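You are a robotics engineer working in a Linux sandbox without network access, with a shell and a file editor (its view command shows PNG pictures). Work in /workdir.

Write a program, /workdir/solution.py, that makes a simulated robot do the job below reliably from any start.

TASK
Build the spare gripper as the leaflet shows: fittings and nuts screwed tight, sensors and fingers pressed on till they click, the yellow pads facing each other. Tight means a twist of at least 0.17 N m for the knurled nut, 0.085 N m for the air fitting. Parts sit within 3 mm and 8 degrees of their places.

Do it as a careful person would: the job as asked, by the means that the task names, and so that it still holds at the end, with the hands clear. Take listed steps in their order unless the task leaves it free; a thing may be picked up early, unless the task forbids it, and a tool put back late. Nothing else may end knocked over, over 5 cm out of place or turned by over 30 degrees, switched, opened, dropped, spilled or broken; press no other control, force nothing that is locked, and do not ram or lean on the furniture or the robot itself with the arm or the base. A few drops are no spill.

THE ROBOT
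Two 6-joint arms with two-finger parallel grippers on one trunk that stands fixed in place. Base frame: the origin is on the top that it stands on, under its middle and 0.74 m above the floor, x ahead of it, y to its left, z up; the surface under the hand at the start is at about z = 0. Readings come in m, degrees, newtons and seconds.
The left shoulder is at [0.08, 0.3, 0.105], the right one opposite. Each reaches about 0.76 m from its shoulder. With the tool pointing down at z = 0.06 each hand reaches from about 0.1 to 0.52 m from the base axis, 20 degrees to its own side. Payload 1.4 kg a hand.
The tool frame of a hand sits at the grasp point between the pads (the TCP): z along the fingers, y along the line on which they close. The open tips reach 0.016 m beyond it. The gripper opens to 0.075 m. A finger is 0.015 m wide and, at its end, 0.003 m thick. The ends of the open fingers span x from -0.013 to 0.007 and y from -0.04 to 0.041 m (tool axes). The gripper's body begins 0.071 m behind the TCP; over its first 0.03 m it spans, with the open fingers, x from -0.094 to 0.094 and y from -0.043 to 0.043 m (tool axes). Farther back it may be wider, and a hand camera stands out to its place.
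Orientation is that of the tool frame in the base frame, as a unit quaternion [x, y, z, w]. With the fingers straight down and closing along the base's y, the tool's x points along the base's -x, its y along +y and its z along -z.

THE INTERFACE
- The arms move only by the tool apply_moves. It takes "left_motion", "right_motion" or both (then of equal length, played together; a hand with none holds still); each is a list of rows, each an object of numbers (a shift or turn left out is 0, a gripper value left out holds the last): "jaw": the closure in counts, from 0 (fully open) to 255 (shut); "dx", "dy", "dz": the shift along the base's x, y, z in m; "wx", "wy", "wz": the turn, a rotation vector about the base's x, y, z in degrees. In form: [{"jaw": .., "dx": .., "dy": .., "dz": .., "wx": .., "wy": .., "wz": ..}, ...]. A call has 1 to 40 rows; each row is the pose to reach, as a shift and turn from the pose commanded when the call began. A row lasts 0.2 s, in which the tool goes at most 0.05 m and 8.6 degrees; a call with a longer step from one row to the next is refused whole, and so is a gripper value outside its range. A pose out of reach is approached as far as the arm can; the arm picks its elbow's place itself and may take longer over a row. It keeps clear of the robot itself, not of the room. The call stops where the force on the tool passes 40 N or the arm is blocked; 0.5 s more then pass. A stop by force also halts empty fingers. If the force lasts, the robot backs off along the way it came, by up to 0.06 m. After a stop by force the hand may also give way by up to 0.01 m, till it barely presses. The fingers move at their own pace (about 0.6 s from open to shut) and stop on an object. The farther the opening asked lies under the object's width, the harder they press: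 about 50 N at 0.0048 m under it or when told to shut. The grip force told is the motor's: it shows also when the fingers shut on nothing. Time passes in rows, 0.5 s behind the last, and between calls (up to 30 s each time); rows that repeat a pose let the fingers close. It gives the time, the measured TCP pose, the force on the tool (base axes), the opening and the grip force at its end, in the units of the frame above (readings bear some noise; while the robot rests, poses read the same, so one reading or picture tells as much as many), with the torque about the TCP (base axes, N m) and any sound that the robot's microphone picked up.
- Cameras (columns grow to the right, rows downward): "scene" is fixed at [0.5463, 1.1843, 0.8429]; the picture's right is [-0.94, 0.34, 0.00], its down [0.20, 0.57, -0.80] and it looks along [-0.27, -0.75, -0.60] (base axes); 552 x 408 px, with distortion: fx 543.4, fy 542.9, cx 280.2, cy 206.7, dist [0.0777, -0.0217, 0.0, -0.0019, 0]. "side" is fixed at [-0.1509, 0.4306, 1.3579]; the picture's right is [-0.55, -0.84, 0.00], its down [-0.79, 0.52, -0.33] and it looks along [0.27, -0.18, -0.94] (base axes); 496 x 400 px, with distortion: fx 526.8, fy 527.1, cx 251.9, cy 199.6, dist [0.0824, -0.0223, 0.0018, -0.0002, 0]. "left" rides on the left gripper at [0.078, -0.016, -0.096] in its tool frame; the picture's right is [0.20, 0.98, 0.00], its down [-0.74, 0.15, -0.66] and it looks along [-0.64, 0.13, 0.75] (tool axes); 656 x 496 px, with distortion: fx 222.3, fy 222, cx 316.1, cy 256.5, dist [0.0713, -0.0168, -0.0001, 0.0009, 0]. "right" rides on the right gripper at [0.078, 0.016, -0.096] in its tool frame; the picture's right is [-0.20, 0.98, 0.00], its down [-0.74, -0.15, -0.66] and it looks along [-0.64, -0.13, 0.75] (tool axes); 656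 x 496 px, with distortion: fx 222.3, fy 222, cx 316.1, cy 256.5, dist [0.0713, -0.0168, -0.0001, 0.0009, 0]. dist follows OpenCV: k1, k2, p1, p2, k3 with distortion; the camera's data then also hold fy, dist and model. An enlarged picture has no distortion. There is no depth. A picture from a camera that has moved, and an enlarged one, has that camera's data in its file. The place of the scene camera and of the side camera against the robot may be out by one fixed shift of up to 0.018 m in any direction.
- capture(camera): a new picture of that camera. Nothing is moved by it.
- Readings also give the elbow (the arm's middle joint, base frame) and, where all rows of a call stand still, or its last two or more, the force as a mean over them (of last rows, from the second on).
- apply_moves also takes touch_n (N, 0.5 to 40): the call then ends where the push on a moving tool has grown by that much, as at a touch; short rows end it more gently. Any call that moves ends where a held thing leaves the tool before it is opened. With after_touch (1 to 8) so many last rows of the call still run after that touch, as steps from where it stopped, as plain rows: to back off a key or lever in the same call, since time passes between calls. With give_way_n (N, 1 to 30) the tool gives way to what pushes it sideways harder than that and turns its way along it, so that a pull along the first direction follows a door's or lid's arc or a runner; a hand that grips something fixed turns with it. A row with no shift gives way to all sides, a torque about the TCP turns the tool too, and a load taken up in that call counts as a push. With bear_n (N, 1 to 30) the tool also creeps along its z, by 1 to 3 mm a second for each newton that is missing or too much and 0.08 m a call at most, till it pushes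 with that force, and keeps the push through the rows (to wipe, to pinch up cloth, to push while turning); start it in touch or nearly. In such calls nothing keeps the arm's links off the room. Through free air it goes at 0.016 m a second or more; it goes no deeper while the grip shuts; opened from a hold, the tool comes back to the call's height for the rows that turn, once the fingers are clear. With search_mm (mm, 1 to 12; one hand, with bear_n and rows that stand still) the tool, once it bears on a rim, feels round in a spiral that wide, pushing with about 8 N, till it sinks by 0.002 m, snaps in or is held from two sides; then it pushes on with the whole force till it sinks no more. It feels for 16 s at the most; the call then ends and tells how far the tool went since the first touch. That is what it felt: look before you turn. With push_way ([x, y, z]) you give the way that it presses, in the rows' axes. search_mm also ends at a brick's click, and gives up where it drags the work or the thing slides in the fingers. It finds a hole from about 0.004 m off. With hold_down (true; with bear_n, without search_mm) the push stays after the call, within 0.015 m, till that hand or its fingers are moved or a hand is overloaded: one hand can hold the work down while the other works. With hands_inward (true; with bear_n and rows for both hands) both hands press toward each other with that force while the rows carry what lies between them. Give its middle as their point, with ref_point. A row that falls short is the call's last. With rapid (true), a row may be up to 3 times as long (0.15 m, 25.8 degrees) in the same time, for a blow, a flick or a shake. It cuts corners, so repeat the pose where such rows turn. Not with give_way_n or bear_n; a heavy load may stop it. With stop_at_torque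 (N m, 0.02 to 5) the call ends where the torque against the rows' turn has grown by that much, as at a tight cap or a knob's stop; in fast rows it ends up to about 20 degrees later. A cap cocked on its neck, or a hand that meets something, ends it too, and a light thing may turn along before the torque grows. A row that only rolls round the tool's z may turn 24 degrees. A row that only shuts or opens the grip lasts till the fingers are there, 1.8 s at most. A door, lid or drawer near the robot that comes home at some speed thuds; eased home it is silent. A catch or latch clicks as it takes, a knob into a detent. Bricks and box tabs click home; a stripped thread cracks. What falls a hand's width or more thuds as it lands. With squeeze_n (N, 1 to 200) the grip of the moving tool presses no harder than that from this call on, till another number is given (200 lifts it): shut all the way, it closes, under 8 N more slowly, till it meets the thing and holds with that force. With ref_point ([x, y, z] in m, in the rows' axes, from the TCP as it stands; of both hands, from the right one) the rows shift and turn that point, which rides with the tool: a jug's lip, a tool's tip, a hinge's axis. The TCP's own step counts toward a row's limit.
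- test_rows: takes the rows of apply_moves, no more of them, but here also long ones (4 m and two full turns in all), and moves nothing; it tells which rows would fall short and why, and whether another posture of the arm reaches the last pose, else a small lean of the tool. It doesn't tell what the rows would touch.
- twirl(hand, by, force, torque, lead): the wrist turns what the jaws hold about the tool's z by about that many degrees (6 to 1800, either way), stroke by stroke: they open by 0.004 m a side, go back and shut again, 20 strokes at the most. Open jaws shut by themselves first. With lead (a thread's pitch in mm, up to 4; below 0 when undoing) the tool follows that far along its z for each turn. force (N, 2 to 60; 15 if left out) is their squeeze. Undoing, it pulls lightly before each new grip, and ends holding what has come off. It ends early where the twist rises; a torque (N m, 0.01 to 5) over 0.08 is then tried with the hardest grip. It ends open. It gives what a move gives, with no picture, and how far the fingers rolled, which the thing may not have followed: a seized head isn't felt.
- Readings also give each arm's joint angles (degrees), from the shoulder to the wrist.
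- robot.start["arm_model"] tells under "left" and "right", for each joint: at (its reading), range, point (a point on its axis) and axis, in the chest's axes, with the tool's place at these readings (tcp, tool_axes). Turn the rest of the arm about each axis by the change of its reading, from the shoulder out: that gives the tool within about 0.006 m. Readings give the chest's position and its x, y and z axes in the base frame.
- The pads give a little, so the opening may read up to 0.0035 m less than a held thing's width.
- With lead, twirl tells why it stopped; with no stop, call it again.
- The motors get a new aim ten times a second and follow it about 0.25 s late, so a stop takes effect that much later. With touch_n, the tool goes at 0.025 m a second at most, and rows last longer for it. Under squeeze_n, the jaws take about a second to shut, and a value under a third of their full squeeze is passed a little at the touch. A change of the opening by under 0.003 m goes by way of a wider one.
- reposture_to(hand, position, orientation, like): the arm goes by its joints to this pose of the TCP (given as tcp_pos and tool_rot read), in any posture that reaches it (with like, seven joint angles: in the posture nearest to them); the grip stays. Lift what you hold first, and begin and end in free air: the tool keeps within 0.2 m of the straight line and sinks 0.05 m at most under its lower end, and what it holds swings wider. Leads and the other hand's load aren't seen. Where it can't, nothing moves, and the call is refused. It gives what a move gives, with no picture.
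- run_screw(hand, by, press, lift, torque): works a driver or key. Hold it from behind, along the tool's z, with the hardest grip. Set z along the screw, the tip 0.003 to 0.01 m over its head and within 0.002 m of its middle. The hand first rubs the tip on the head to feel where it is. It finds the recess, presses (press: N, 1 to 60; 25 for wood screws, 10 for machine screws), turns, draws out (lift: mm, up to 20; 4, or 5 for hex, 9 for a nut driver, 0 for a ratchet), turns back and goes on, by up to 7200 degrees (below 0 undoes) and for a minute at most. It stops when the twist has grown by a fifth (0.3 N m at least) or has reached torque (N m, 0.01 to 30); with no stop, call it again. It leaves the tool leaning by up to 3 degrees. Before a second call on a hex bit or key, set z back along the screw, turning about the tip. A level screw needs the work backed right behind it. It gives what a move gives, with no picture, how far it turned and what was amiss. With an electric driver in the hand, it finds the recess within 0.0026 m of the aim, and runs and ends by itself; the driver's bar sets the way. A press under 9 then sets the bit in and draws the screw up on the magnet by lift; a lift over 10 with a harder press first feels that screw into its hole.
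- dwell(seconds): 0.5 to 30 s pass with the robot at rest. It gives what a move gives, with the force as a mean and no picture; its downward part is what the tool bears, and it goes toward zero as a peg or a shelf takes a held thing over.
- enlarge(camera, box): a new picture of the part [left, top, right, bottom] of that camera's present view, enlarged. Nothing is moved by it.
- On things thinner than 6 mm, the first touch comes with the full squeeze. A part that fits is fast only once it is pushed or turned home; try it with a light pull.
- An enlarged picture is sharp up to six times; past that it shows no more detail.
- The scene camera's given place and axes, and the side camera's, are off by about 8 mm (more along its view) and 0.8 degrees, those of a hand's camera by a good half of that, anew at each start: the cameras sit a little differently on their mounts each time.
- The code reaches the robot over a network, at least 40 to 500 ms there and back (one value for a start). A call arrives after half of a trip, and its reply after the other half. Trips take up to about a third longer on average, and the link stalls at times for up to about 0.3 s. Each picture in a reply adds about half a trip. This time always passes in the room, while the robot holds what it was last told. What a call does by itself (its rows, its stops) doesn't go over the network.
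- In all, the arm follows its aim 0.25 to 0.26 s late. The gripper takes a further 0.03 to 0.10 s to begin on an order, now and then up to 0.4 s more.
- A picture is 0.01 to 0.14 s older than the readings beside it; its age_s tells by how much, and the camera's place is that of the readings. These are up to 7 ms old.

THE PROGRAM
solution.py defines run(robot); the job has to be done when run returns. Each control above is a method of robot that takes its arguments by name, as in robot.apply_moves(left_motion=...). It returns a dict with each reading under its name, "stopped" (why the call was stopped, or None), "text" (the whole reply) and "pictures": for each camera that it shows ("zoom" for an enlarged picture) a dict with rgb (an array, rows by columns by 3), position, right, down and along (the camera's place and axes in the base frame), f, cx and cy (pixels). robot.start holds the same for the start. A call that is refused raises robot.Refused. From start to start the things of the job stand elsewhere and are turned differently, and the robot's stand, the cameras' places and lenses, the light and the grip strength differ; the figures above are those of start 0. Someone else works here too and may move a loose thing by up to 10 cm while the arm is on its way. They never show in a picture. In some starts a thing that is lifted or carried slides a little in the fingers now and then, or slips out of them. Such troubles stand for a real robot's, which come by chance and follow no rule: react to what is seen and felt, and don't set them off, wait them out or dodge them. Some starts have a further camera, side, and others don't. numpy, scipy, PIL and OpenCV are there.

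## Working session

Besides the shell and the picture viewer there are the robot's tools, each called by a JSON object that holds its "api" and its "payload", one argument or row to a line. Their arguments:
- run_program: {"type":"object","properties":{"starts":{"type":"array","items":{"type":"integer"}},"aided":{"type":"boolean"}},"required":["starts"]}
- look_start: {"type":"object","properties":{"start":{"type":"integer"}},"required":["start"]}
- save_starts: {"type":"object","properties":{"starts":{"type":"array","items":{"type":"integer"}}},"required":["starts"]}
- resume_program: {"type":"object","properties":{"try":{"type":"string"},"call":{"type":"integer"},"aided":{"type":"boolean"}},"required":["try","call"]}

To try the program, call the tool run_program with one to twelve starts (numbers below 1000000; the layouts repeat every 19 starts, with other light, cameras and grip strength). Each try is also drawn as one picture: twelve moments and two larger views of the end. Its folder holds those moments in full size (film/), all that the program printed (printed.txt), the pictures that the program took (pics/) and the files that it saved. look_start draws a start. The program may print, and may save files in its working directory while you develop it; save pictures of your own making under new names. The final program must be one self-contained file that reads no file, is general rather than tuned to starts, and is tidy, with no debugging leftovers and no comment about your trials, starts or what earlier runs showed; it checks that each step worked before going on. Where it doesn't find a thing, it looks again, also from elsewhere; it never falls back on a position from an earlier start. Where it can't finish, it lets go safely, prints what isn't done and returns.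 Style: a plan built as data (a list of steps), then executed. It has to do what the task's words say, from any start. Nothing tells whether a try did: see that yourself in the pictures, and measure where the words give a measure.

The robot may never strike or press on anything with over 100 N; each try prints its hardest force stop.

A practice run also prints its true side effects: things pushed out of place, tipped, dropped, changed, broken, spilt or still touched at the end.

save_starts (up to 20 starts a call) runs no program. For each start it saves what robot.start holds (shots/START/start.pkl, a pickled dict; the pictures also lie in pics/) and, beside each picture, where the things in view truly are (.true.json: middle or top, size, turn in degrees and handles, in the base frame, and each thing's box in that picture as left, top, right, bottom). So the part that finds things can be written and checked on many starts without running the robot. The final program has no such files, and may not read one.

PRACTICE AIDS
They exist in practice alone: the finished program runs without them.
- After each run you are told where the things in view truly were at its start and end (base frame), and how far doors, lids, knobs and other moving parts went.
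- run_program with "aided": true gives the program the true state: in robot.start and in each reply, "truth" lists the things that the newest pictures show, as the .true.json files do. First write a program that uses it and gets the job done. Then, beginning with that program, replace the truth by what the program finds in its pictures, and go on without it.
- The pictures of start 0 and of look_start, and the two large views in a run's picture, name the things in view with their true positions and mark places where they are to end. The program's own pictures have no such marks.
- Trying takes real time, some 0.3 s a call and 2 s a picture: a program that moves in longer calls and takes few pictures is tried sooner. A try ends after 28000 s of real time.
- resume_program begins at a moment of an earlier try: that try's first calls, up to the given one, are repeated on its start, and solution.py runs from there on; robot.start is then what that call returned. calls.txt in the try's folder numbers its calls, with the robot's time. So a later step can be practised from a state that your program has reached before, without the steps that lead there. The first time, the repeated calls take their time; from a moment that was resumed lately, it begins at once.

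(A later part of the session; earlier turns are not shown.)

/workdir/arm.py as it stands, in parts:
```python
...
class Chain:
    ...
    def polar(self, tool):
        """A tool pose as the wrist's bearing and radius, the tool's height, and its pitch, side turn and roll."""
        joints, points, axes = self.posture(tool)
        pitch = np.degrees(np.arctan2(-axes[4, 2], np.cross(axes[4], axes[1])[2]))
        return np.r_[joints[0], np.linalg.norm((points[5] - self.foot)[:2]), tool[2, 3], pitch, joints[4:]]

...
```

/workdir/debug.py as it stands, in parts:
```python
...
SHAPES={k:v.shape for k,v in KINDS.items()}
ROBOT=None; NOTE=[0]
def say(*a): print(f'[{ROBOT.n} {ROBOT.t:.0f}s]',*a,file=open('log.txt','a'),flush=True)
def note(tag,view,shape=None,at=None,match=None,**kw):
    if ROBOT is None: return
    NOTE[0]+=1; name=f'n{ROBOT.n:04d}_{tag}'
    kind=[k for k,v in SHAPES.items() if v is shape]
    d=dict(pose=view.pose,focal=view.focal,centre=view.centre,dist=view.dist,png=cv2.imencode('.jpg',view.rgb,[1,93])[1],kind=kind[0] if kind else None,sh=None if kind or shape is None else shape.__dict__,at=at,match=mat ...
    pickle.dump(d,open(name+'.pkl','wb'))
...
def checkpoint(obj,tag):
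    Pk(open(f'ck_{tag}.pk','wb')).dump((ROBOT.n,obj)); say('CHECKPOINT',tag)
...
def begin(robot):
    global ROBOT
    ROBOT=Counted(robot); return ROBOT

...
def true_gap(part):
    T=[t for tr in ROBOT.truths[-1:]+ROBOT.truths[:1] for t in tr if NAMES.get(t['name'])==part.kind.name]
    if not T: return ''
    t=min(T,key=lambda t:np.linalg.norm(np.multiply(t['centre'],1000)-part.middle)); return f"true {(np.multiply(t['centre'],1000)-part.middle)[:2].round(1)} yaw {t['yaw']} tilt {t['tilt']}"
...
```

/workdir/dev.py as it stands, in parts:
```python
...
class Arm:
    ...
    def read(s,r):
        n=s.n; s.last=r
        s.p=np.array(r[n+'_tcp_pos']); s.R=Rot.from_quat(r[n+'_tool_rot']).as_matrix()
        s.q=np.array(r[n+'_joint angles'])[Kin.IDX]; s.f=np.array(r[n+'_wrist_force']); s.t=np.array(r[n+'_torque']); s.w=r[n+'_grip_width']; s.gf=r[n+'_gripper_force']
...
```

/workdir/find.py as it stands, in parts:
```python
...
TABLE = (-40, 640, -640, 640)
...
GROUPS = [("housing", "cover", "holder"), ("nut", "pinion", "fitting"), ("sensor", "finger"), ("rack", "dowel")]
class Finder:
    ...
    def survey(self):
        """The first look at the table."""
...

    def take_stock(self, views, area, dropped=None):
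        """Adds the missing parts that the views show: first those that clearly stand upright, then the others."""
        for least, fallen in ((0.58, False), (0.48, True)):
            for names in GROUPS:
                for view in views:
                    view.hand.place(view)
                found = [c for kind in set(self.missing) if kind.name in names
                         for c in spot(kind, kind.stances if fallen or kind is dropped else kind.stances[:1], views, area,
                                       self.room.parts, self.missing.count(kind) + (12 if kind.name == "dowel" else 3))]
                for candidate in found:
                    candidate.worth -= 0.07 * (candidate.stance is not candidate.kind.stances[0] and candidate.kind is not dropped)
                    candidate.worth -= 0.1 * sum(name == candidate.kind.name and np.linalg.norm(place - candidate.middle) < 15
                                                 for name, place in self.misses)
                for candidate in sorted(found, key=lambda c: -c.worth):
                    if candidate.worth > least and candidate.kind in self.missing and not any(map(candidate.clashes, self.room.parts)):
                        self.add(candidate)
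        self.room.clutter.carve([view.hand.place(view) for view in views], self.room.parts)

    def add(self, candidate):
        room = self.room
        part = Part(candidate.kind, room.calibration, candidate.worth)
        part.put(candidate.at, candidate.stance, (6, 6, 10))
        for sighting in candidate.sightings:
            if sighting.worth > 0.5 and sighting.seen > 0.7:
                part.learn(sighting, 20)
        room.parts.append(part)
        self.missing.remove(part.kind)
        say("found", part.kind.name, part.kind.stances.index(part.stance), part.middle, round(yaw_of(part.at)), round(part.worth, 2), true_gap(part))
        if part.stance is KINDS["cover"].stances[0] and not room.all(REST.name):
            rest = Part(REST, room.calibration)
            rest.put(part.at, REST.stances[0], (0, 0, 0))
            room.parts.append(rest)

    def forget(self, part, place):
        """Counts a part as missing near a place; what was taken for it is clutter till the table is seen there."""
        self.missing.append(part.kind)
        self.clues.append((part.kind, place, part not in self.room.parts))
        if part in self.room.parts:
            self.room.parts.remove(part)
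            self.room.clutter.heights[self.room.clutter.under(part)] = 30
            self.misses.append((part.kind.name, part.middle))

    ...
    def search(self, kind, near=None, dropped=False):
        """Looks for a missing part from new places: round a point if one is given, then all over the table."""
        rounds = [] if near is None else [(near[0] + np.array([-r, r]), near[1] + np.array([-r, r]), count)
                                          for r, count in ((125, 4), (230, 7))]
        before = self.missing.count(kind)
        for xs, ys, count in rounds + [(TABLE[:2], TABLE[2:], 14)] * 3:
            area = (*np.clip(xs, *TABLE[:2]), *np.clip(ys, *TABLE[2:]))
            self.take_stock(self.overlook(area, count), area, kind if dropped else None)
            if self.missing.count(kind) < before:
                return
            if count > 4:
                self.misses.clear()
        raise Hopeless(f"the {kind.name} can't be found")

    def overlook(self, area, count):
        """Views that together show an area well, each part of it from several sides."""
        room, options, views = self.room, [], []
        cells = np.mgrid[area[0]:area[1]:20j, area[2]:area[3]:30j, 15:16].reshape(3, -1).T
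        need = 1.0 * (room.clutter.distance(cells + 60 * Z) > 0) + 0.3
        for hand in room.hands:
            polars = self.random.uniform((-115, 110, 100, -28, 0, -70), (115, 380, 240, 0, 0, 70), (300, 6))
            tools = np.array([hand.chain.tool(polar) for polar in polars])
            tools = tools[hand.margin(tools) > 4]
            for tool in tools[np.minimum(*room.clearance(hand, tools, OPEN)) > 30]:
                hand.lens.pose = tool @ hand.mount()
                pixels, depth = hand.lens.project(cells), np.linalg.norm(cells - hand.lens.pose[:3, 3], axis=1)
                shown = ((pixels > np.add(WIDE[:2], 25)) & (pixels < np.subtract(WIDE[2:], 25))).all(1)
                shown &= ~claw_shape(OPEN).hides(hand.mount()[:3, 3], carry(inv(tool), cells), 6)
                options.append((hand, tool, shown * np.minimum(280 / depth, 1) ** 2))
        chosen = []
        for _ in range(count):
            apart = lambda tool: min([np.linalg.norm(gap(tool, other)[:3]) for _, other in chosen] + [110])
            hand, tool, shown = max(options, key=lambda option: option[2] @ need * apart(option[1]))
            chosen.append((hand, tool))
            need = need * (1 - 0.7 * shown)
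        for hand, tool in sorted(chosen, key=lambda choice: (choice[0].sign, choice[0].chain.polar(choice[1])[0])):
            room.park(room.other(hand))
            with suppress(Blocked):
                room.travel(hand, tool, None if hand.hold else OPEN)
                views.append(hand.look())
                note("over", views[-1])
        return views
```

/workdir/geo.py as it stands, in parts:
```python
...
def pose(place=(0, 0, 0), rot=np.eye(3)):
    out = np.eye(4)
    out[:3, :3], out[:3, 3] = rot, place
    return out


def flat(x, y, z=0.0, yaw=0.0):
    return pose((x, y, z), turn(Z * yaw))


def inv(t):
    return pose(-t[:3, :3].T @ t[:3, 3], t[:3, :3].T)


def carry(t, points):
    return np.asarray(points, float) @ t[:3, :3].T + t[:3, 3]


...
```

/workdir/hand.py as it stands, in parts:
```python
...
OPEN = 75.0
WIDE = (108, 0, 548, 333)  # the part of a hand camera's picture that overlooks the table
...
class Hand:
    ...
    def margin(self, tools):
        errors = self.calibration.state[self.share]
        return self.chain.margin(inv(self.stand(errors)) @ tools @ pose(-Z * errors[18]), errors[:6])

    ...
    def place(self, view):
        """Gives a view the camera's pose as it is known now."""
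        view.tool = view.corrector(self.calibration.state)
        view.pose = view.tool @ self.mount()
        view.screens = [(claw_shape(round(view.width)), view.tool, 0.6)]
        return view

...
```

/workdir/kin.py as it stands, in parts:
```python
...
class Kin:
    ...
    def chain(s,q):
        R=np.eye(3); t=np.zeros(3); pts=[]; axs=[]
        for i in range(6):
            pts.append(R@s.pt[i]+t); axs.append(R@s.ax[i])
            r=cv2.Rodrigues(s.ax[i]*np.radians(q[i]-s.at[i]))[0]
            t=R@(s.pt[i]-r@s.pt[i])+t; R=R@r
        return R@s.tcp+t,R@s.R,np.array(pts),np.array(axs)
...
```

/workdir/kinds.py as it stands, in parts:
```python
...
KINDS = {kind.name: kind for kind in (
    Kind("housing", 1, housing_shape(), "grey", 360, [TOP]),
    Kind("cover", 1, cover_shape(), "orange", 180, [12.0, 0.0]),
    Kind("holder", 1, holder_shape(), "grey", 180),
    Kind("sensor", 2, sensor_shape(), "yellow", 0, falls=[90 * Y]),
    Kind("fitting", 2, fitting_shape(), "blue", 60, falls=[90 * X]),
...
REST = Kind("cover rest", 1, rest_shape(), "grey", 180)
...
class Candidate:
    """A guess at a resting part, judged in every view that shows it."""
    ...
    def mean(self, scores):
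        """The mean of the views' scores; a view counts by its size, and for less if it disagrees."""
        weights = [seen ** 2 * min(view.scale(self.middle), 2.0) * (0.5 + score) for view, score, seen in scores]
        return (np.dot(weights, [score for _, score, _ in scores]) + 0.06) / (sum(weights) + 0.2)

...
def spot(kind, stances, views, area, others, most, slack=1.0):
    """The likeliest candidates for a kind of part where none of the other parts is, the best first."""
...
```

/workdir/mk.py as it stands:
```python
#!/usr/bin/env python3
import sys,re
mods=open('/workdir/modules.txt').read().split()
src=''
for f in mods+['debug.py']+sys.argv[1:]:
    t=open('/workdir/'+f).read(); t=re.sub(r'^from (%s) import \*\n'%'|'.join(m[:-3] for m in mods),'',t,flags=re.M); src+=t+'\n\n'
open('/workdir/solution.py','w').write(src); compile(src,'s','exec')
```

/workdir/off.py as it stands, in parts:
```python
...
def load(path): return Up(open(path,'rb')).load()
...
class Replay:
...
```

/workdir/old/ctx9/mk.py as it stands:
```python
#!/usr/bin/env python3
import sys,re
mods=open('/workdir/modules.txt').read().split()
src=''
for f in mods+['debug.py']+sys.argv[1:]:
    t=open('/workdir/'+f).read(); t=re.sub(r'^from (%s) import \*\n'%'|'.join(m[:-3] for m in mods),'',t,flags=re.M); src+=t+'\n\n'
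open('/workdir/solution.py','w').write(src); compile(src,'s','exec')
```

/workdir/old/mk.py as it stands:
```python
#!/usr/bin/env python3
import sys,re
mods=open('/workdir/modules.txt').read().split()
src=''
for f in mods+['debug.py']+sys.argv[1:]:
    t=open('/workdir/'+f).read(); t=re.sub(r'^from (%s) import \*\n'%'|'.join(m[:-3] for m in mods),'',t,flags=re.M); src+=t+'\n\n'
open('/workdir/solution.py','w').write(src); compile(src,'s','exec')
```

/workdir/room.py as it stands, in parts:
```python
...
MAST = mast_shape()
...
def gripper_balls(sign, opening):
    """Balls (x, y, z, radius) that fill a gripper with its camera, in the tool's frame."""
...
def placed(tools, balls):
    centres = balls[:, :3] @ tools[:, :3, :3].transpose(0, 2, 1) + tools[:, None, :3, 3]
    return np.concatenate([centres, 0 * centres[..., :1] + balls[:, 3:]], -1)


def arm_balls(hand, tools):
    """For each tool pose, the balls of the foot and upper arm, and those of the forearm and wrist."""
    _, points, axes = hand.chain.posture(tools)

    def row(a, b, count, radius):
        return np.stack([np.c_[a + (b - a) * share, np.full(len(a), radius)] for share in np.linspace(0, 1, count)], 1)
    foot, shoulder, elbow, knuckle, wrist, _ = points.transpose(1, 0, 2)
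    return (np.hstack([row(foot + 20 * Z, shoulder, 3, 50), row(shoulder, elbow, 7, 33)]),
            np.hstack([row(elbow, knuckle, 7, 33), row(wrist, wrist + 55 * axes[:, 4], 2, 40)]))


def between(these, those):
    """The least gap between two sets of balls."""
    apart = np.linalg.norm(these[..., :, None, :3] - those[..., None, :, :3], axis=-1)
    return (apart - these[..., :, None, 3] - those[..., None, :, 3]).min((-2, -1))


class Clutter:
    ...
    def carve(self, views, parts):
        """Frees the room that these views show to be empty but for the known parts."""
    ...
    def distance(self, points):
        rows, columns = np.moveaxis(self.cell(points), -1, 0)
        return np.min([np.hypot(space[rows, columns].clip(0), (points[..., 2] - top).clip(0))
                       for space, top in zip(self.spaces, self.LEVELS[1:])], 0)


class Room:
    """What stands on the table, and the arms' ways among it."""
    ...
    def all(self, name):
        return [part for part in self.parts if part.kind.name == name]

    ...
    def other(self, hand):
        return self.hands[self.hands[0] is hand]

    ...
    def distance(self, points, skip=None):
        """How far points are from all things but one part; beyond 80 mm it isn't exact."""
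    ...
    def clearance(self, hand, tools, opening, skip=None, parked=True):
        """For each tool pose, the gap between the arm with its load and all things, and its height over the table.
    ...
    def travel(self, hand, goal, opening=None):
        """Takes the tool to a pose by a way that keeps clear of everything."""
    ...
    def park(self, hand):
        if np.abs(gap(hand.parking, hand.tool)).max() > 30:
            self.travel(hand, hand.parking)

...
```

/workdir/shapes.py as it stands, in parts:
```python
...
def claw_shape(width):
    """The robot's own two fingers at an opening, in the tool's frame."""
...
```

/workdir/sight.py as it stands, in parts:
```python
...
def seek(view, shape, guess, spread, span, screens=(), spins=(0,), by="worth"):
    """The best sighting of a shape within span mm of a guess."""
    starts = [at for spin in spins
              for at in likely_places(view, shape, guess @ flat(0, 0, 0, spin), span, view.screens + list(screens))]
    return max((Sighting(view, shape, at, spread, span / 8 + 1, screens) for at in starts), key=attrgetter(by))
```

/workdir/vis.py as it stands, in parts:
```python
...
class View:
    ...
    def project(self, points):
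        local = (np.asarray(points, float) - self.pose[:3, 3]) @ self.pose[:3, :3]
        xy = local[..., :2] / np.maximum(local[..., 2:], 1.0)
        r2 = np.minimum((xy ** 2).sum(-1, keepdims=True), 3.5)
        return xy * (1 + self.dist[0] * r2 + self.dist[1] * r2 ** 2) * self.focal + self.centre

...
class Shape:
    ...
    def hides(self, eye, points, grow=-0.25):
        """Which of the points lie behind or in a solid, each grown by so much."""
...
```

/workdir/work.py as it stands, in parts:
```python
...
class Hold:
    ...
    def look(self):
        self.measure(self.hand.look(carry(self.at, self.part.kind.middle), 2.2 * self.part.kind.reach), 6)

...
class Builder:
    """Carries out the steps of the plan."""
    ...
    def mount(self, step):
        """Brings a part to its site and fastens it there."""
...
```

```bash
cd /workdir && cat > t58.py <<'EOF'
from off import *
import re
from scipy.optimize import differential_evolution
D=pickle.load(open('runs/028_start0/self.pk','rb')); R=Replay(0); room=Room(R); H={h.side:h for h in room.hands}
S=[]
for side,p,t,w,txt in D:
    h=H[side]; bad=bool(re.search(r'row 3: the arm would meet',txt))
    if re.search(r'row 2, 3|row 1, 2, 3',txt) or ('row 3' in txt and not bad): continue
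    base,fore=arm_balls(h,t[None]); g=placed(t[None],gripper_balls(h.sign,w))[0]; a=np.r_[g,fore[0]]
    if (MAST.distance(a[:,:3])-a[:,3]).min()<10: continue
    m=re.search(r"row 3: the arm would meet[^;]*; short by ([\d.]+) m",txt)
    S.append((bad,float(m.group(1))*1000 if m else 0,g,base[0],h.chain.foot,t,w,h.sign,p))
bad=np.array([s[0] for s in S]); print(len(S),bad.sum())
old=np.array([between(s[2][::2],s[3]) for s in S])
for lo in (-60,-20,-10,0,10,20,30): k=(old>=lo)&(old<(lo+10 if lo>-60 else -20)); print(lo,k.sum(),bad[k].sum(),end=' | ')
print()
for s,o in sorted(zip(S,old),key=lambda x:-x[1]):
    if s[0] and o>-3 or not s[0] and o<3:
        g,b=s[2],s[3]; d=np.linalg.norm(g[:,None,:3]-b[None,:,:3],axis=2)-g[:,None,3]-b[None,:,3]; i,j=np.unravel_index(d.argmin(),d.shape)
        print('BAD' if s[0] else 'ok ',round(o),'short',s[1],'ball',gripper_balls(s[7],s[6])[i].round().astype(int),'base',j,(g[i,:3]-s[4]).round().astype(int)*(1,s[7],1),s[8].round().astype(int))
EOF
python3 t58.py | sed -E 's/ +/ /g; s/\[ /[/g' | head -42
```

```text
294 56
-60 30 30 | -20 10 8 | -10 12 7 | 0 21 4 | 10 17 4 | 20 20 1 | 30 19 1 | 
BAD 43 short 6.0 ball [-14 -30 -82 22] base 2 [24 -116 117] [74 140 41 -13 0 -57]
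BAD 35 short 5.0 ball [-14 30 -82 22] base 2 [35 107 143] [76 154 60 0 2 61]
BAD 26 short 18.0 ball [88 -16 -108 24] base 2 [88 40 157] [76 173 43 5 0 28]
BAD 15 short 14.0 ball [-14 -30 -82 22] base 2 [89 -38 128] [17 149 44 8 0 -58]
BAD 15 short 5.0 ball [-18 -25 -30 7] base 2 [76 21 145] [-30 84 118 -9 0 -77]
BAD 14 short 13.0 ball [88 16 -108 24] base 2 [-93 21 108] [-105 133 22 -16 -5 44]
BAD 12 short 5.0 ball [5 19 14 2] base 2 [37 -73 111] [76 134 125 2 0 43]
BAD 5 short 4.0 ball [-76 50 -64 12] base 2 [78 -15 74] [2 130 15 -3 0 111]
BAD 5 short 50.0 ball [-14 30 -82 22] base 2 [30 70 97] [65 111 16 -5 0 43]
BAD 2 short 17.0 ball [-5 -50 -64 12] base 2 [47 55 107] [-47 108 55 -14 4 -42]
ok 2 short 0 ball [88 16 -108 24] base 5 [14 74 176] [-68 219 43 21 0 13]
ok 1 short 0 ball [-44 0 -128 40] base 2 [102 -6 144] [3 87 25 -23 0 -84]
ok 1 short 0 ball [88 16 -108 24] base 2 [61 -64 125] [78 164 64 -25 0 27]
BAD 1 short 21.0 ball [-1 -25 -30 7] base 2 [66 -14 136] [-33 76 111 -12 0 -58]
ok -2 short 0 ball [88 -16 -108 24] base 2 [19 -59 159] [-33 130 107 -30 0 10]
BAD -2 short 30.0 ball [-14 30 -82 22] base 2 [28 78 105] [-58 87 36 -21 0 70]
BAD -3 short 6.0 ball [-5 -50 -64 12] base 2 [35 -65 123] [47 71 91 -31 0 -70]
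ok -3 short 0 ball [88 -16 -108 24] base 2 [54 -72 110] [-75 201 17 -9 0 -22]
ok -5 short 0 ball [88 -16 -108 24] base 5 [-6 5 216] [37 118 126 -10 -8 -14]
ok -6 short 0 ball [88 -16 -108 24] base 2 [-31 -35 158] [-65 98 105 -29 2 13]
ok -8 short 0 ball [-44 0 -128 40] base 2 [94 -20 138] [12 75 30 -33 0 90]
ok -11 short 0 ball [88 -16 -108 24] base 2 [42 -65 122] [-29 144 78 -33 0 9]
ok -13 short 0 ball [88 -16 -108 24] base 2 [72 -10 112] [40 126 58 -30 0 17]
```

```bash
cd /workdir && sed -i '/^for s,o in sorted/,$d' t58.py && cat >> t58.py <<'EOF'
for extra in ([],[(70,y,-86,24) for y in (-20,20)],[(75,y,-88,20) for y in (-25,25)]+[(35,y,-88,20) for y in (-25,25)]):
  for r2 in (50,58,66,72):
    gp=[]
    for s in S:
        b=s[3].copy(); b[2,3]=r2; g=np.r_[s[2][::2],placed(s[5][None],np.array(extra,float).reshape(-1,4))[0]]; gp.append(between(g,b))
    gp=np.array(gp); print(len(extra),r2,'bad top',np.sort(gp[bad])[::-1][:8].round().astype(int),'ok low',np.sort(gp[~bad])[:16:2].round().astype(int))
EOF
python3 t58.py
```

```text
294 56
-60 30 30 | -20 10 8 | -10 12 7 | 0 21 4 | 10 17 4 | 20 20 1 | 30 19 1 | 
0 50 bad top [43 35 26 15 15 14 12  5] ok low [-13  -8  -5  -2   1   3   4   5]
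0 58 bad top [35 27 18  7  7  6  4 -3] ok low [-21 -16 -11  -7  -5  -5  -4  -2]
0 66 bad top [27 19 10 -1 -1 -2 -4 -8] ok low [-29 -24 -19 -15 -13 -12 -11 -10]
0 72 bad top [ 21  13   4  -7  -7  -8  -9 -10] ok low [-35 -30 -25 -21 -19 -18 -17 -16]
2 50 bad top [35 30 15 15 12  9  5  1] ok low [-31 -26 -11  -8  -7  -3  -1   1]
2 58 bad top [27 22  7  7  4  1 -3 -7] ok low [-39 -34 -19 -16 -15  -9  -7  -6]
2 66 bad top [ 19  14  -1  -1  -4  -7 -11 -15] ok low [-47 -42 -27 -24 -23 -17 -15 -14]
2 72 bad top [ 13   8  -7  -7 -10 -13 -17 -21] ok low [-53 -48 -33 -30 -29 -23 -21 -20]
4 50 bad top [30 22 15 14 12  6  5  1] ok low [-31 -28 -12  -8  -7  -5  -2   1]
4 58 bad top [22 14  7  6  4 -2 -3 -7] ok low [-39 -36 -20 -16 -15 -11  -8  -7]
4 66 bad top [ 14   6  -1  -2  -4 -10 -11 -15] ok low [-47 -44 -28 -24 -23 -19 -16 -15]
4 72 bad top [  8   0  -7  -8 -10 -16 -17 -19] ok low [-53 -50 -34 -30 -29 -25 -22 -21]
```

```bash
cd /workdir && mkdir -p old/ctx10 && cp $(cat modules.txt) old/ctx10/ && python3 - <<'EOF'
import re
def sub(f,a,b):
    s=open(f).read(); assert s.count(a)==1,(f,a,s.count(a)); open(f,'w').write(s.replace(a,b))
sub('room.py','''    return (np.hstack([row(foot + 20 * Z, shoulder, 3, 50), row(shoulder, elbow, 7, 33)]),''',
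'''    return (np.hstack([row(foot + 20 * Z, shoulder, 3, np.array([50, 50, 64])), row(shoulder, elbow, 7, 33)]),''')
sub('room.py','''    def row(a, b, count, radius):
        return np.stack([np.c_[a + (b - a) * share, np.full(len(a), radius)] for share in np.linspace(0, 1, count)], 1)''',
'''    def row(a, b, radii):
        shares = np.linspace(0, 1, len(radii))
        return np.stack([np.c_[a + (b - a) * share, np.full(len(a), r)] for share, r in zip(shares, radii)], 1)''')
sub('room.py','''row(foot + 20 * Z, shoulder, 3, np.array([50, 50, 64])), row(shoulder, elbow, 7, 33)]),
            np.hstack([row(elbow, knuckle, 7, 33), row(wrist, wrist + 55 * axes[:, 4], 2, 40)]))''',
'''row(foot + 20 * Z, shoulder, (50, 50, 64)), row(shoulder, elbow, [33] * 7)]),
            np.hstack([row(elbow, knuckle, [33] * 7), row(wrist, wrist + 55 * axes[:, 4], (40, 40))]))''')
s=open('find.py').read()
a=s.index('    def take_stock'); b=s.index('    def add(')
s=s[:a]+'''    def take_stock(self, views, area, dropped=None):
        """Adds the missing parts that the views show: those that clearly stand upright, then those that a close look bears out."""
        for sure in (True, False):
            for names in GROUPS:
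                looks = 8
                for candidate in self.candidates(views, area, names, dropped, sure):
                    if candidate.kind not in self.missing or any(map(candidate.clashes, self.room.parts)):
                        continue
                    if candidate.worth > 0.6:
                        self.add(candidate)
                    elif not sure and looks and candidate.worth > 0.3:
                        looks -= 1
                        self.inspect(candidate)
            self.room.clutter.carve([view.hand.place(view) for view in views], self.room.parts)

    def candidates(self, views, area, names, dropped, upright):
        """The guesses at missing parts of some kinds, the best first."""
        for view in views:
            view.hand.place(view)
        found = [candidate for kind in map(KINDS.get, names) if kind in self.missing
                 for candidate in spot(kind, kind.stances[:1] if upright and kind is not dropped else kind.stances, views, area,
                                       self.room.parts, self.missing.count(kind) + (18 if kind.name == "dowel" else 3))]
        for candidate in found:
            candidate.worth -= 0.12 * (candidate.stance is not candidate.kind.stances[0] and candidate.kind is not dropped)
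            candidate.worth -= 0.15 * self.missed(candidate)
        return sorted(found, key=lambda candidate: -candidate.worth)

    def missed(self, candidate):
        """How often a part of this kind was looked for in vain at this place."""
        return sum(kind is candidate.kind and np.linalg.norm(place - candidate.middle) < 12 for kind, place in self.misses)

    def inspect(self, candidate):
        """Takes a close look at a doubtful candidate from a safe distance, and adds the part if it is there."""
        kind, room = candidate.kind, self.room
        points = carry(candidate.at, kind.shape.points[::len(kind.shape.points) // 12])
        options = sorted(self.vantages(), key=lambda option: -self.shown(*option, points, 70 + kind.reach).sum())
        for hand, tool in options[:3]:
            if self.visit(hand, tool):
                view = hand.look(candidate.middle, 2.2 * kind.reach + 50)
                sighting = seek(view, kind.shape, candidate.at, (4, 4, 2, 1, 1, 10), 12, candidate.screens)
                note("inspect", view, kind.shape, sighting.at, sighting.match, screens=[([k for k, v in SHAPES.items() if v is s], a) for s, a, _ in candidate.screens], stance=kind.stances.index(candidate.stance), guess=candidate.at, worth=candidate.worth, table=hand.table, truth=ROBOT.truths[0])
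                say("inspect", kind.name, kind.stances.index(candidate.stance), candidate.middle, round(candidate.worth, 2), "->", round(sighting.match, 2), round(sighting.worth, 2), true_gap(candidate))
                break
        self.misses.append((kind, candidate.middle))

'''+s[b:]
s=s.replace('self.misses.append((part.kind.name, part.middle))','self.misses.append((part.kind, part.middle))')
s=s.replace('''            if count > 4:
                self.misses.clear()
''','')
a=s.index('    def overlook')
s=s[:a]+'''    def vantages(self):
        """Hands and tool poses all over the table that are well clear of everything."""
        options = []
        for hand in self.room.hands:
            polars = self.random.uniform((-120, 110, 60, -35, 0, -105), (120, 480, 240, 0, 0, 105), (1200, 6))
            tools = np.array([hand.chain.tool(polar) for polar in polars])
            tools = tools[hand.margin(tools) > 4]
            options += [(hand, tool) for tool in tools[np.minimum(*self.room.clearance(hand, tools, OPEN)) > 30]]
        return options

    def shown(self, hand, tool, points, enough):
        """How well a hand's camera would show each point (0 to 1); nearer than enough is no better."""
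        hand.lens.pose = tool @ hand.mount()
        eye, pixels = hand.lens.pose[:3, 3], hand.lens.project(points)
        shown = ((pixels > np.add(WIDE[:2], 25)) & (pixels < np.subtract(WIDE[2:], 25))).all(1)
        for shape, at, reach in [(claw_shape(OPEN), tool, np.inf)] + [(p.shape, p.at, p.kind.reach + 30) for p in self.large()]:
            close = shown & (np.linalg.norm(points - at[:3, 3], axis=1) < reach)
            if close.any():
                shown[close] = ~shape.hides(carry(inv(at), eye), carry(inv(at), points[close]), 3)
        return shown * np.minimum(enough / np.linalg.norm(points - eye, axis=1), 1) ** 2

    def large(self):
        return [part for part in self.room.parts if part.kind.name in GROUPS[0]]

    def visit(self, hand, tool):
        """Takes a hand to a pose for a look; tells whether it got there."""
        with suppress(Blocked):
            self.room.park(self.room.other(hand))
            self.room.travel(hand, tool, None if hand.hold else OPEN)
            return True

    def overlook(self, area, count):
        """Views that together show an area well, each part of it from several sides, and most of all the nooks."""
        cells = np.mgrid[area[0]:area[1]:16, area[2]:area[3]:16, 12:13].reshape(3, -1).T.astype(float)
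        need = 1.0 * (self.room.clutter.distance(cells + 60 * Z) > 0) + 0.3
        for part in self.large():
            need += 6 * (part.shape.distance(carry(inv(part.at), cells)) < 25)
        options, chosen = [(hand, tool, self.shown(hand, tool, cells, 250)) for hand, tool in self.vantages()], []
        for _ in range(count):
            apart = lambda tool: min([np.linalg.norm(tool[:3, 3] - other[:3, 3]) for _, other in chosen] + [110])
            hand, tool, shown = max(options, key=lambda option: option[2] @ need * apart(option[1]))
            chosen.append((hand, tool))
            need = need * (1 - 0.7 * shown)
        chosen.sort(key=lambda choice: (choice[0].sign, choice[0].chain.polar(choice[1])[0]))
        views = [hand.look() for hand, tool in chosen if self.visit(hand, tool)]
        for view in views: note("over", view, more=[], n=id(view))
        return views
'''
open('find.py','w').write(s)
# note(): unique names
sub('debug.py',"name=f'n{ROBOT.n:04d}_{tag}'","name=f'n{ROBOT.n:04d}_{tag}'+(f'{NOTE[0]}' if tag=='over' else '')")
EOF
cat > x7.py <<'EOF'
def run(robot):
    robot=begin(robot); B=Builder(robot); F=B.finder; F.survey()
    say('POSITIVES')
    for p in list(B.room.parts):
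        if p.kind.name in ('dowel','rack','housing') or p.worth<0.66 and p.kind is not REST:
            c=Candidate(p.kind,p.stance,p.at,[],B.room.parts); F.inspect(c)
    checkpoint(B,'s'); say('DONE',f'cpu {time.process_time():.0f}')
EOF
./mk.py x7.py && cat > t59.py <<'EOF'
from off import *
B=load('runs/027_start100/ck_6.pk')[1]; F=B.finder
t=time.time(); o=F.vantages(); print(len(o),time.time()-t)
pts=carry(flat(489,-106),KINDS['dowel'].shape.points[::11]); t=time.time(); s=[F.shown(*x,pts,85).mean() for x in o]; print(time.time()-t)
for i in np.argsort(s)[::-1][:4]: print(o[i][0].side,o[i][0].chain.polar(o[i][1]),o[i][1][:3,3],s[i])
F.visit=lambda h,t:print(h.side,h.chain.polar(t).round(),(t@h.mount())[:3,3].round()); t=time.time(); F.overlook(TABLE,14); print(time.time()-t)
EOF
python3 t59.py
```

```text
1001 1.1596250534057617
0.46427226066589355
right [ 23.2  459.91  82.31 -33.58   0.    32.62] [ 548.4  -116.17   82.31] 0.4087467100618737
right [ 16.07 465.65 102.53 -19.77   0.   -37.95] [ 522.85 -138.39  102.53] 0.21271856363380467
right [ 38.09 388.22  90.94 -16.7    0.    86.4 ] [428.18 -66.89  90.94] 0.19817543839774598
right [ 19.88 461.06 109.   -22.66  -0.   -88.25] [537.85 -80.38 109.  ] 0.16405016932054428
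right [-12. 178. 147.  -2.   0. -46.] [ 187. -228.  239.]
right [ -8. 338. 116. -21.  -0.  18.] [ 308. -356.  177.]
right [ 11. 412. 131. -15.   0. -52.] [ 405. -127.  212.]
right [ 46. 451.  97. -32.   0.  22.] [356. -42. 136.]
right [ 54. 110. 184. -22.  -0.  18.] [  94. -288.  242.]
left [-80. 136. 148. -25.   0.  23.] [  7. 229. 213.]
left [-77. 330. 178. -26.  -0.  16.] [ 68.  45. 240.]
left [-55. 474. 131. -31.   0.  47.] [ 228. -121.  198.]
left [-43. 199. 131. -25.   0.  33.] [103. 146. 200.]
left [ -5. 165. 122.  -5.   0.  98.] [252. 157. 230.]
left [  2. 372. 112. -22.   0.  -8.] [336. 310. 178.]
left [ 21. 241. 120. -14.  -0.  51.] [277. 267. 212.]
left [ 22. 320. 133. -10.   0. -77.] [282. 518. 231.]
left [ 63. 168. 143.  -3.   0. -36.] [ 31. 379. 244.]
4.739502429962158
```

```bash
cd /workdir && sed -i 's/(-120, 110, 60, -35, 0, -105)/(-120, 110, 90, -35, 0, -105)/' find.py && ./mk.py x7.py
```

```text
(no output)
```

{"api": "run_program", "payload": {
  "starts": [116,119,122,120,131,115,118,132],
  "aided": true
}}

```text
start 116: the program ran to its end; ended at 156 s after 67 calls; force stops 0; side effects: none; picture: runs/029_start116/film.png
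truly, at the start (base frame, m): gripper housing middle [0.276, 0.004, 0.03], turned 73.0 degrees; pinion middle [0.405, -0.069, 0.013], turned 113.0 degrees; gripper cover middle [0.405, 0.227, 0.016], turned -85.0 degrees; toothed jaw middle [0.197, 0.245, 0.018], turned 4.0 degrees; dowel pin middle [0.174, -0.221, 0.014], turned -32.0 degrees; toothed jaw middle [0.457, 0.39, 0.018], turned 141.0 degrees; dowel pin middle [0.363, -0.371, 0.014], turned 20.0 degrees; gripper finger middle [0.239, 0.156, 0.034], turned 162.0 degrees; knurled nut middle [0.307, -0.135, 0.009], turned 35.0 degrees; air fitting middle [0.304, -0.191, 0.018], turned 103.0 degrees; jaw sensor middle [0.263, -0.267, 0.024], turned -92.0 degrees; gripper finger middle [0.304, 0.294, 0.034], turned -160.0 degrees; knurled nut middle [0.587, -0.25, 0.009], turned -50.0 degrees; air fitting middle [0.195, -0.32, 0.018], turned 110.0 degrees; jaw sensor middle [0.311, -0.308, 0.024], turned -47.0 degrees; pin holder middle [0.4, -0.304, 0.013], turned -110.0 degrees
truly, at the end (base frame, m): gripper housing middle [0.276, 0.004, 0.03], turned 73.0 degrees; pinion middle [0.405, -0.069, 0.013], turned 113.0 degrees; gripper cover middle [0.405, 0.227, 0.016], turned -85.0 degrees; toothed jaw middle [0.197, 0.245, 0.018], turned 4.0 degrees; dowel pin middle [0.174, -0.221, 0.014], turned -32.0 degrees; toothed jaw middle [0.457, 0.39, 0.018], turned 141.0 degrees; dowel pin middle [0.363, -0.371, 0.014], turned 20.0 degrees; gripper finger middle [0.239, 0.156, 0.034], turned 162.0 degrees; knurled nut middle [0.307, -0.135, 0.009], turned 35.0 degrees; air fitting middle [0.304, -0.191, 0.018], turned 103.0 degrees; jaw sensor middle [0.263, -0.267, 0.024], turned -92.0 degrees; gripper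 finger middle [0.304, 0.294, 0.034], turned -160.0 degrees; knurled nut middle [0.587, -0.25, 0.009], turned -50.0 degrees; air fitting middle [0.195, -0.32, 0.018], turned 110.0 degrees; jaw sensor middle [0.311, -0.308, 0.024], turned -47.0 degrees; cover rest middle [0.405, 0.227, 0.006], turned -85.0 degrees

start 119: the program ran to its end; ended at 180 s after 74 calls; force stops 0; side effects: none; picture: runs/029_start119/film.png
truly, at the start (base frame, m): gripper housing middle [0.381, 0.201, 0.03], turned 72.0 degrees; pinion middle [0.288, 0.37, 0.013], turned 158.0 degrees; gripper cover middle [0.457, 0.414, 0.016], turned -91.0 degrees; toothed jaw middle [0.212, 0.048, 0.018], turned 106.0 degrees; dowel pin middle [0.397, 0.018, 0.014], turned 152.0 degrees; toothed jaw middle [0.288, 0.445, 0.018], turned -133.0 degrees; dowel pin middle [0.489, -0.106, 0.014], turned 110.0 degrees; gripper finger middle [0.176, 0.326, 0.034], turned 69.0 degrees; knurled nut middle [0.342, -0.207, 0.009], turned 6.0 degrees; air fitting middle [0.26, -0.123, 0.018], turned -3.0 degrees; jaw sensor middle [0.453, 0.068, 0.024], turned 50.0 degrees; gripper finger middle [0.455, 0.551, 0.034], turned 121.0 degrees; knurled nut middle [0.336, 0.003, 0.009], turned 110.0 degrees; air fitting middle [0.3, -0.201, 0.018], turned -138.0 degrees; jaw sensor middle [0.323, -0.115, 0.024], turned -119.0 degrees; cover rest middle [0.457, 0.414, 0.006], turned -91.0 degrees
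truly, at the end (base frame, m): gripper housing middle [0.381, 0.201, 0.03], turned 72.0 degrees; pinion middle [0.288, 0.37, 0.013], turned 158.0 degrees; gripper cover middle [0.457, 0.414, 0.016], turned -91.0 degrees; toothed jaw middle [0.212, 0.048, 0.018], turned 106.0 degrees; dowel pin middle [0.397, 0.018, 0.014], turned 152.0 degrees; toothed jaw middle [0.288, 0.445, 0.018], turned -133.0 degrees; dowel pin middle [0.489, -0.106, 0.014], turned 110.0 degrees; gripper finger middle [0.176, 0.326, 0.034], turned 69.0 degrees; knurled nut middle [0.342, -0.207, 0.009], turned 6.0 degrees; air fitting middle [0.26, -0.123, 0.018], turned -3.0 degrees; jaw sensor middle [0.453, 0.068, 0.024], turned 50.0 degrees; gripper finger middle [0.455, 0.551, 0.034], turned 121.0 degrees; knurled nut middle [0.336, 0.003, 0.009], turned 110.0 degrees; air fitting middle [0.3, -0.201, 0.018], turned -138.0 degrees; jaw sensor middle [0.323, -0.115, 0.024], turned -119.0 degrees; orange load plug middle [0.448, 0.659, 0.028], turned 0.0 degrees

start 122: the program ran to its end; ended at 212 s after 77 calls; force stops 0; side effects: none; picture: runs/029_start122/film.png
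truly, at the start (base frame, m): gripper housing middle [0.177, -0.008, 0.03], turned 19.0 degrees; pinion middle [0.018, 0.08, 0.013], turned 46.0 degrees; gripper cover middle [0.37, 0.163, 0.016], turned -88.0 degrees; toothed jaw middle [0.339, -0.072, 0.018], turned -26.0 degrees; dowel pin middle [0.36, -0.38, 0.014], turned 11.0 degrees; toothed jaw middle [0.225, 0.324, 0.018], turned 79.0 degrees; dowel pin middle [0.34, -0.449, 0.014], turned 164.0 degrees; gripper finger middle [0.386, 0.312, 0.034], turned 69.0 degrees; knurled nut middle [0.214, -0.384, 0.009], turned 1.0 degrees; air fitting middle [0.369, -0.184, 0.018], turned -14.0 degrees; jaw sensor middle [0.393, -0.243, 0.024], turned 12.0 degrees; gripper finger middle [0.207, 0.23, 0.034], turned 97.0 degrees; knurled nut middle [0.235, -0.455, 0.009], turned -41.0 degrees; air fitting middle [0.071, -0.127, 0.018], turned -128.0 degrees; jaw sensor middle [0.323, -0.139, 0.024], turned -165.0 degrees; pin holder middle [0.303, -0.32, 0.013], turned -90.0 degrees
truly, at the end (base frame, m): gripper housing middle [0.177, -0.008, 0.03], turned 19.0 degrees; pinion middle [0.018, 0.08, 0.013], turned 46.0 degrees; gripper cover middle [0.37, 0.163, 0.016], turned -88.0 degrees; toothed jaw middle [0.339, -0.072, 0.018], turned -26.0 degrees; dowel pin middle [0.36, -0.38, 0.014], turned 11.0 degrees; toothed jaw middle [0.225, 0.324, 0.018], turned 79.0 degrees; dowel pin middle [0.34, -0.449, 0.014], turned 164.0 degrees; gripper finger middle [0.386, 0.312, 0.034], turned 69.0 degrees; knurled nut middle [0.214, -0.384, 0.009], turned 1.0 degrees; air fitting middle [0.369, -0.184, 0.018], turned -14.0 degrees; jaw sensor middle [0.393, -0.243, 0.024], turned 12.0 degrees; gripper finger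 middle [0.207, 0.23, 0.034], turned 97.0 degrees; knurled nut middle [0.235, -0.455, 0.009], turned -41.0 degrees; air fitting middle [0.071, -0.127, 0.018], turned -128.0 degrees; jaw sensor middle [0.323, -0.139, 0.024], turned -165.0 degrees; pin holder middle [0.303, -0.32, 0.013], turned -90.0 degrees

start 120: the program ran to its end; ended at 209 s after 77 calls; force stops 0; side effects: none; picture: runs/029_start120/film.png
truly, at the start (base frame, m): gripper housing middle [0.361, -0.192, 0.03], turned -102.0 degrees; pinion middle [0.163, -0.325, 0.013], turned -131.0 degrees; gripper cover middle [0.459, 0.065, 0.016], turned -98.0 degrees; toothed jaw middle [0.261, 0.024, 0.018], turned -87.0 degrees; dowel pin middle [0.448, -0.357, 0.014], turned 8.0 degrees; toothed jaw middle [0.248, 0.171, 0.018], turned -133.0 degrees; dowel pin middle [0.268, -0.331, 0.014], turned -38.0 degrees; gripper finger middle [0.059, -0.073, 0.034], turned 69.0 degrees; knurled nut middle [0.327, -0.381, 0.009], turned 153.0 degrees; air fitting middle [0.259, -0.408, 0.018], turned 170.0 degrees; jaw sensor middle [0.481, -0.411, 0.024], turned 3.0 degrees; gripper finger middle [0.172, -0.2, 0.034], turned -170.0 degrees; knurled nut middle [0.189, -0.455, 0.009], turned 101.0 degrees; air fitting middle [0.311, -0.522, 0.009], turned 111.0 degrees; jaw sensor middle [0.475, -0.231, 0.024], turned 174.0 degrees; yellow load plug middle [0.448, 0.297, 0.028], turned 0.0 degrees
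truly, at the end (base frame, m): gripper housing middle [0.361, -0.192, 0.03], turned -102.0 degrees; pinion middle [0.163, -0.325, 0.013], turned -131.0 degrees; gripper cover middle [0.459, 0.065, 0.016], turned -98.0 degrees; toothed jaw middle [0.261, 0.024, 0.018], turned -87.0 degrees; dowel pin middle [0.448, -0.357, 0.014], turned 8.0 degrees; toothed jaw middle [0.248, 0.171, 0.018], turned -133.0 degrees; dowel pin middle [0.268, -0.331, 0.014], turned -38.0 degrees; gripper finger middle [0.059, -0.073, 0.034], turned 69.0 degrees; knurled nut middle [0.327, -0.381, 0.009], turned 153.0 degrees; air fitting middle [0.259, -0.408, 0.018], turned 170.0 degrees; jaw sensor middle [0.481, -0.411, 0.024], turned 3.0 degrees; gripper finger middle [0.172, -0.2, 0.034], turned -170.0 degrees; knurled nut middle [0.189, -0.455, 0.009], turned 101.0 degrees; air fitting middle [0.311, -0.522, 0.009], turned 111.0 degrees; jaw sensor middle [0.475, -0.231, 0.024], turned 174.0 degrees; cover rest middle [0.459, 0.065, 0.006], turned -98.0 degrees

start 131: the program ran to its end; ended at 210 s after 71 calls; force stops 0; side effects: none; picture: runs/029_start131/film.png
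truly, at the start (base frame, m): gripper housing middle [0.243, 0.215, 0.03], turned 93.0 degrees; pinion middle [0.302, -0.009, 0.013], turned 154.0 degrees; gripper cover middle [0.368, 0.345, 0.016], turned -90.0 degrees; toothed jaw middle [0.223, 0.102, 0.018], turned -3.0 degrees; dowel pin middle [0.176, 0.04, 0.014], turned -103.0 degrees; toothed jaw middle [0.197, 0.379, 0.018], turned 180.0 degrees; dowel pin middle [0.341, -0.005, 0.014], turned 61.0 degrees; gripper finger middle [0.203, 0.509, 0.034], turned 67.0 degrees; knurled nut middle [0.498, -0.13, 0.009], turned -159.0 degrees; air fitting middle [0.448, -0.151, 0.018], turned -155.0 degrees; jaw sensor middle [0.22, -0.072, 0.024], turned 4.0 degrees; gripper finger middle [0.151, 0.411, 0.01], turned -6.0 degrees; knurled nut middle [0.349, 0.072, 0.009], turned -101.0 degrees; air fitting middle [0.409, 0.076, 0.018], turned 95.0 degrees; jaw sensor middle [0.183, -0.201, 0.024], turned 145.0 degrees; cover rest middle [0.368, 0.345, 0.006], turned -90.0 degrees
truly, at the end (base frame, m): gripper housing middle [0.243, 0.215, 0.03], turned 93.0 degrees; pinion middle [0.302, -0.009, 0.013], turned 154.0 degrees; gripper cover middle [0.368, 0.345, 0.016], turned -90.0 degrees; toothed jaw middle [0.223, 0.102, 0.018], turned -3.0 degrees; dowel pin middle [0.176, 0.04, 0.014], turned -103.0 degrees; toothed jaw middle [0.197, 0.379, 0.018], turned 180.0 degrees; dowel pin middle [0.341, -0.005, 0.014], turned 61.0 degrees; gripper finger middle [0.203, 0.509, 0.034], turned 67.0 degrees; knurled nut middle [0.498, -0.13, 0.009], turned -159.0 degrees; air fitting middle [0.448, -0.151, 0.018], turned -155.0 degrees; jaw sensor middle [0.22, -0.072, 0.024], turned 4.0 degrees; gripper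 finger middle [0.151, 0.411, 0.01], turned -6.0 degrees; knurled nut middle [0.349, 0.072, 0.009], turned -101.0 degrees; air fitting middle [0.409, 0.076, 0.018], turned 95.0 degrees; jaw sensor middle [0.183, -0.201, 0.024], turned 145.0 degrees; heat sink middle [0.233, 0.608, 0.027], turned -86.0 degrees

start 115: the program ran to its end; ended at 211 s after 83 calls; force stops 0; side effects: none; picture: runs/029_start115/film.png
truly, at the start (base frame, m): gripper housing middle [0.39, 0.03, 0.03], turned -179.0 degrees; pinion middle [0.513, -0.206, 0.013], turned 94.0 degrees; gripper cover middle [0.483, 0.229, 0.016], turned -82.0 degrees; toothed jaw middle [0.436, 0.379, 0.018], turned -129.0 degrees; dowel pin middle [0.478, -0.073, 0.014], turned -164.0 degrees; toothed jaw middle [0.3, 0.21, 0.018], turned -108.0 degrees; dowel pin middle [0.315, -0.268, 0.014], turned -79.0 degrees; gripper finger middle [0.203, 0.01, 0.034], turned 5.0 degrees; knurled nut middle [0.324, -0.379, 0.009], turned -79.0 degrees; air fitting middle [0.277, -0.325, 0.018], turned -46.0 degrees; jaw sensor middle [0.401, -0.073, 0.024], turned 116.0 degrees; gripper finger middle [0.231, 0.224, 0.034], turned -139.0 degrees; knurled nut middle [0.261, -0.086, 0.009], turned 161.0 degrees; air fitting middle [0.243, -0.238, 0.018], turned 84.0 degrees; jaw sensor middle [0.382, -0.156, 0.024], turned -24.0 degrees; pin holder middle [0.403, -0.27, 0.013], turned -90.0 degrees
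truly, at the end (base frame, m): gripper housing middle [0.39, 0.03, 0.03], turned -179.0 degrees; pinion middle [0.513, -0.206, 0.013], turned 94.0 degrees; gripper cover middle [0.483, 0.229, 0.016], turned -82.0 degrees; toothed jaw middle [0.436, 0.379, 0.018], turned -129.0 degrees; dowel pin middle [0.478, -0.073, 0.014], turned -164.0 degrees; toothed jaw middle [0.3, 0.21, 0.018], turned -108.0 degrees; dowel pin middle [0.315, -0.268, 0.014], turned -79.0 degrees; gripper finger middle [0.203, 0.01, 0.034], turned 5.0 degrees; knurled nut middle [0.324, -0.379, 0.009], turned -79.0 degrees; air fitting middle [0.277, -0.325, 0.018], turned -46.0 degrees; jaw sensor middle [0.401, -0.073, 0.024], turned 116.0 degrees; gripper finger middle [0.231, 0.224, 0.034], turned -139.0 degrees; knurled nut middle [0.261, -0.086, 0.009], turned 161.0 degrees; air fitting middle [0.243, -0.238, 0.018], turned 84.0 degrees; jaw sensor middle [0.382, -0.156, 0.024], turned -24.0 degrees; orange load plug middle [0.448, 0.459, 0.028], turned 0.0 degrees

start 118: the program ran to its end; ended at 156 s after 69 calls; force stops 0; side effects: none; picture: runs/029_start118/film.png
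truly, at the start (base frame, m): gripper housing middle [0.294, -0.209, 0.03], turned 169.0 degrees; pinion middle [0.349, -0.095, 0.013], turned 176.0 degrees; gripper cover middle [0.33, 0.067, 0.016], turned -93.0 degrees; toothed jaw middle [0.19, -0.01, 0.018], turned -123.0 degrees; dowel pin middle [0.38, -0.325, 0.014], turned 123.0 degrees; toothed jaw middle [0.235, 0.182, 0.018], turned 32.0 degrees; dowel pin middle [0.251, -0.53, 0.014], turned 62.0 degrees; gripper finger middle [0.094, -0.064, 0.034], turned -51.0 degrees; knurled nut middle [0.387, -0.367, 0.009], turned -61.0 degrees; air fitting middle [0.169, -0.385, 0.018], turned 62.0 degrees; jaw sensor middle [0.105, -0.465, 0.024], turned -45.0 degrees; gripper finger middle [0.32, 0.194, 0.034], turned -127.0 degrees; knurled nut middle [0.151, -0.267, 0.009], turned -161.0 degrees; air fitting middle [0.144, -0.19, 0.018], turned -47.0 degrees; jaw sensor middle [0.217, -0.386, 0.024], turned -74.0 degrees; orange load plug middle [0.348, 0.309, 0.028], turned 0.0 degrees
truly, at the end (base frame, m): gripper housing middle [0.294, -0.209, 0.03], turned 169.0 degrees; pinion middle [0.349, -0.095, 0.013], turned 176.0 degrees; gripper cover middle [0.33, 0.067, 0.016], turned -93.0 degrees; toothed jaw middle [0.19, -0.01, 0.018], turned -123.0 degrees; dowel pin middle [0.38, -0.325, 0.014], turned 123.0 degrees; toothed jaw middle [0.235, 0.182, 0.018], turned 32.0 degrees; dowel pin middle [0.251, -0.53, 0.014], turned 62.0 degrees; gripper finger middle [0.094, -0.064, 0.034], turned -51.0 degrees; knurled nut middle [0.387, -0.367, 0.009], turned -61.0 degrees; air fitting middle [0.169, -0.385, 0.018], turned 62.0 degrees; jaw sensor middle [0.105, -0.465, 0.024], turned -45.0 degrees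; gripper finger middle [0.32, 0.194, 0.034], turned -127.0 degrees; knurled nut middle [0.151, -0.267, 0.009], turned -161.0 degrees; air fitting middle [0.144, -0.19, 0.018], turned -47.0 degrees; jaw sensor middle [0.217, -0.386, 0.024], turned -74.0 degrees; cover rest middle [0.33, 0.067, 0.006], turned -93.0 degrees

start 132: the program ran to its end; ended at 142 s after 60 calls; force stops 0; side effects: none; picture: runs/029_start132/film.png
truly, at the start (base frame, m): gripper housing middle [0.367, 0.09, 0.03], turned -179.0 degrees; pinion middle [0.484, -0.121, 0.013], turned 1.0 degrees; gripper cover middle [0.467, 0.35, 0.016], turned -80.0 degrees; toothed jaw middle [0.365, 0.328, 0.018], turned 76.0 degrees; dowel pin middle [0.345, -0.201, 0.014], turned 32.0 degrees; toothed jaw middle [0.265, 0.346, 0.018], turned 170.0 degrees; dowel pin middle [0.519, -0.074, 0.014], turned -158.0 degrees; gripper finger middle [0.208, 0.203, 0.034], turned -88.0 degrees; knurled nut middle [0.352, -0.316, 0.009], turned 180.0 degrees; air fitting middle [0.319, -0.246, 0.018], turned 85.0 degrees; jaw sensor middle [0.306, -0.105, 0.024], turned -134.0 degrees; gripper finger middle [0.203, 0.453, 0.034], turned -83.0 degrees; knurled nut middle [0.367, -0.042, 0.009], turned -92.0 degrees; air fitting middle [0.32, -0.16, 0.018], turned 27.0 degrees; jaw sensor middle [0.142, 0.042, 0.024], turned -46.0 degrees; cover rest middle [0.467, 0.35, 0.006], turned -80.0 degrees
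truly, at the end (base frame, m): gripper housing middle [0.367, 0.09, 0.03], turned -179.0 degrees; pinion middle [0.484, -0.121, 0.013], turned 1.0 degrees; gripper cover middle [0.467, 0.35, 0.016], turned -80.0 degrees; toothed jaw middle [0.365, 0.328, 0.018], turned 76.0 degrees; dowel pin middle [0.345, -0.201, 0.014], turned 32.0 degrees; toothed jaw middle [0.265, 0.346, 0.018], turned 170.0 degrees; dowel pin middle [0.519, -0.074, 0.014], turned -158.0 degrees; gripper finger middle [0.208, 0.203, 0.034], turned -88.0 degrees; knurled nut middle [0.352, -0.316, 0.009], turned 180.0 degrees; air fitting middle [0.319, -0.246, 0.018], turned 85.0 degrees; jaw sensor middle [0.306, -0.105, 0.024], turned -134.0 degrees; gripper finger middle [0.203, 0.453, 0.034], turned -83.0 degrees; knurled nut middle [0.367, -0.042, 0.009], turned -92.0 degrees; air fitting middle [0.32, -0.16, 0.018], turned 27.0 degrees; jaw sensor middle [0.142, 0.042, 0.024], turned -46.0 degrees; pin holder middle [0.403, -0.17, 0.013], turned -90.0 degrees
```

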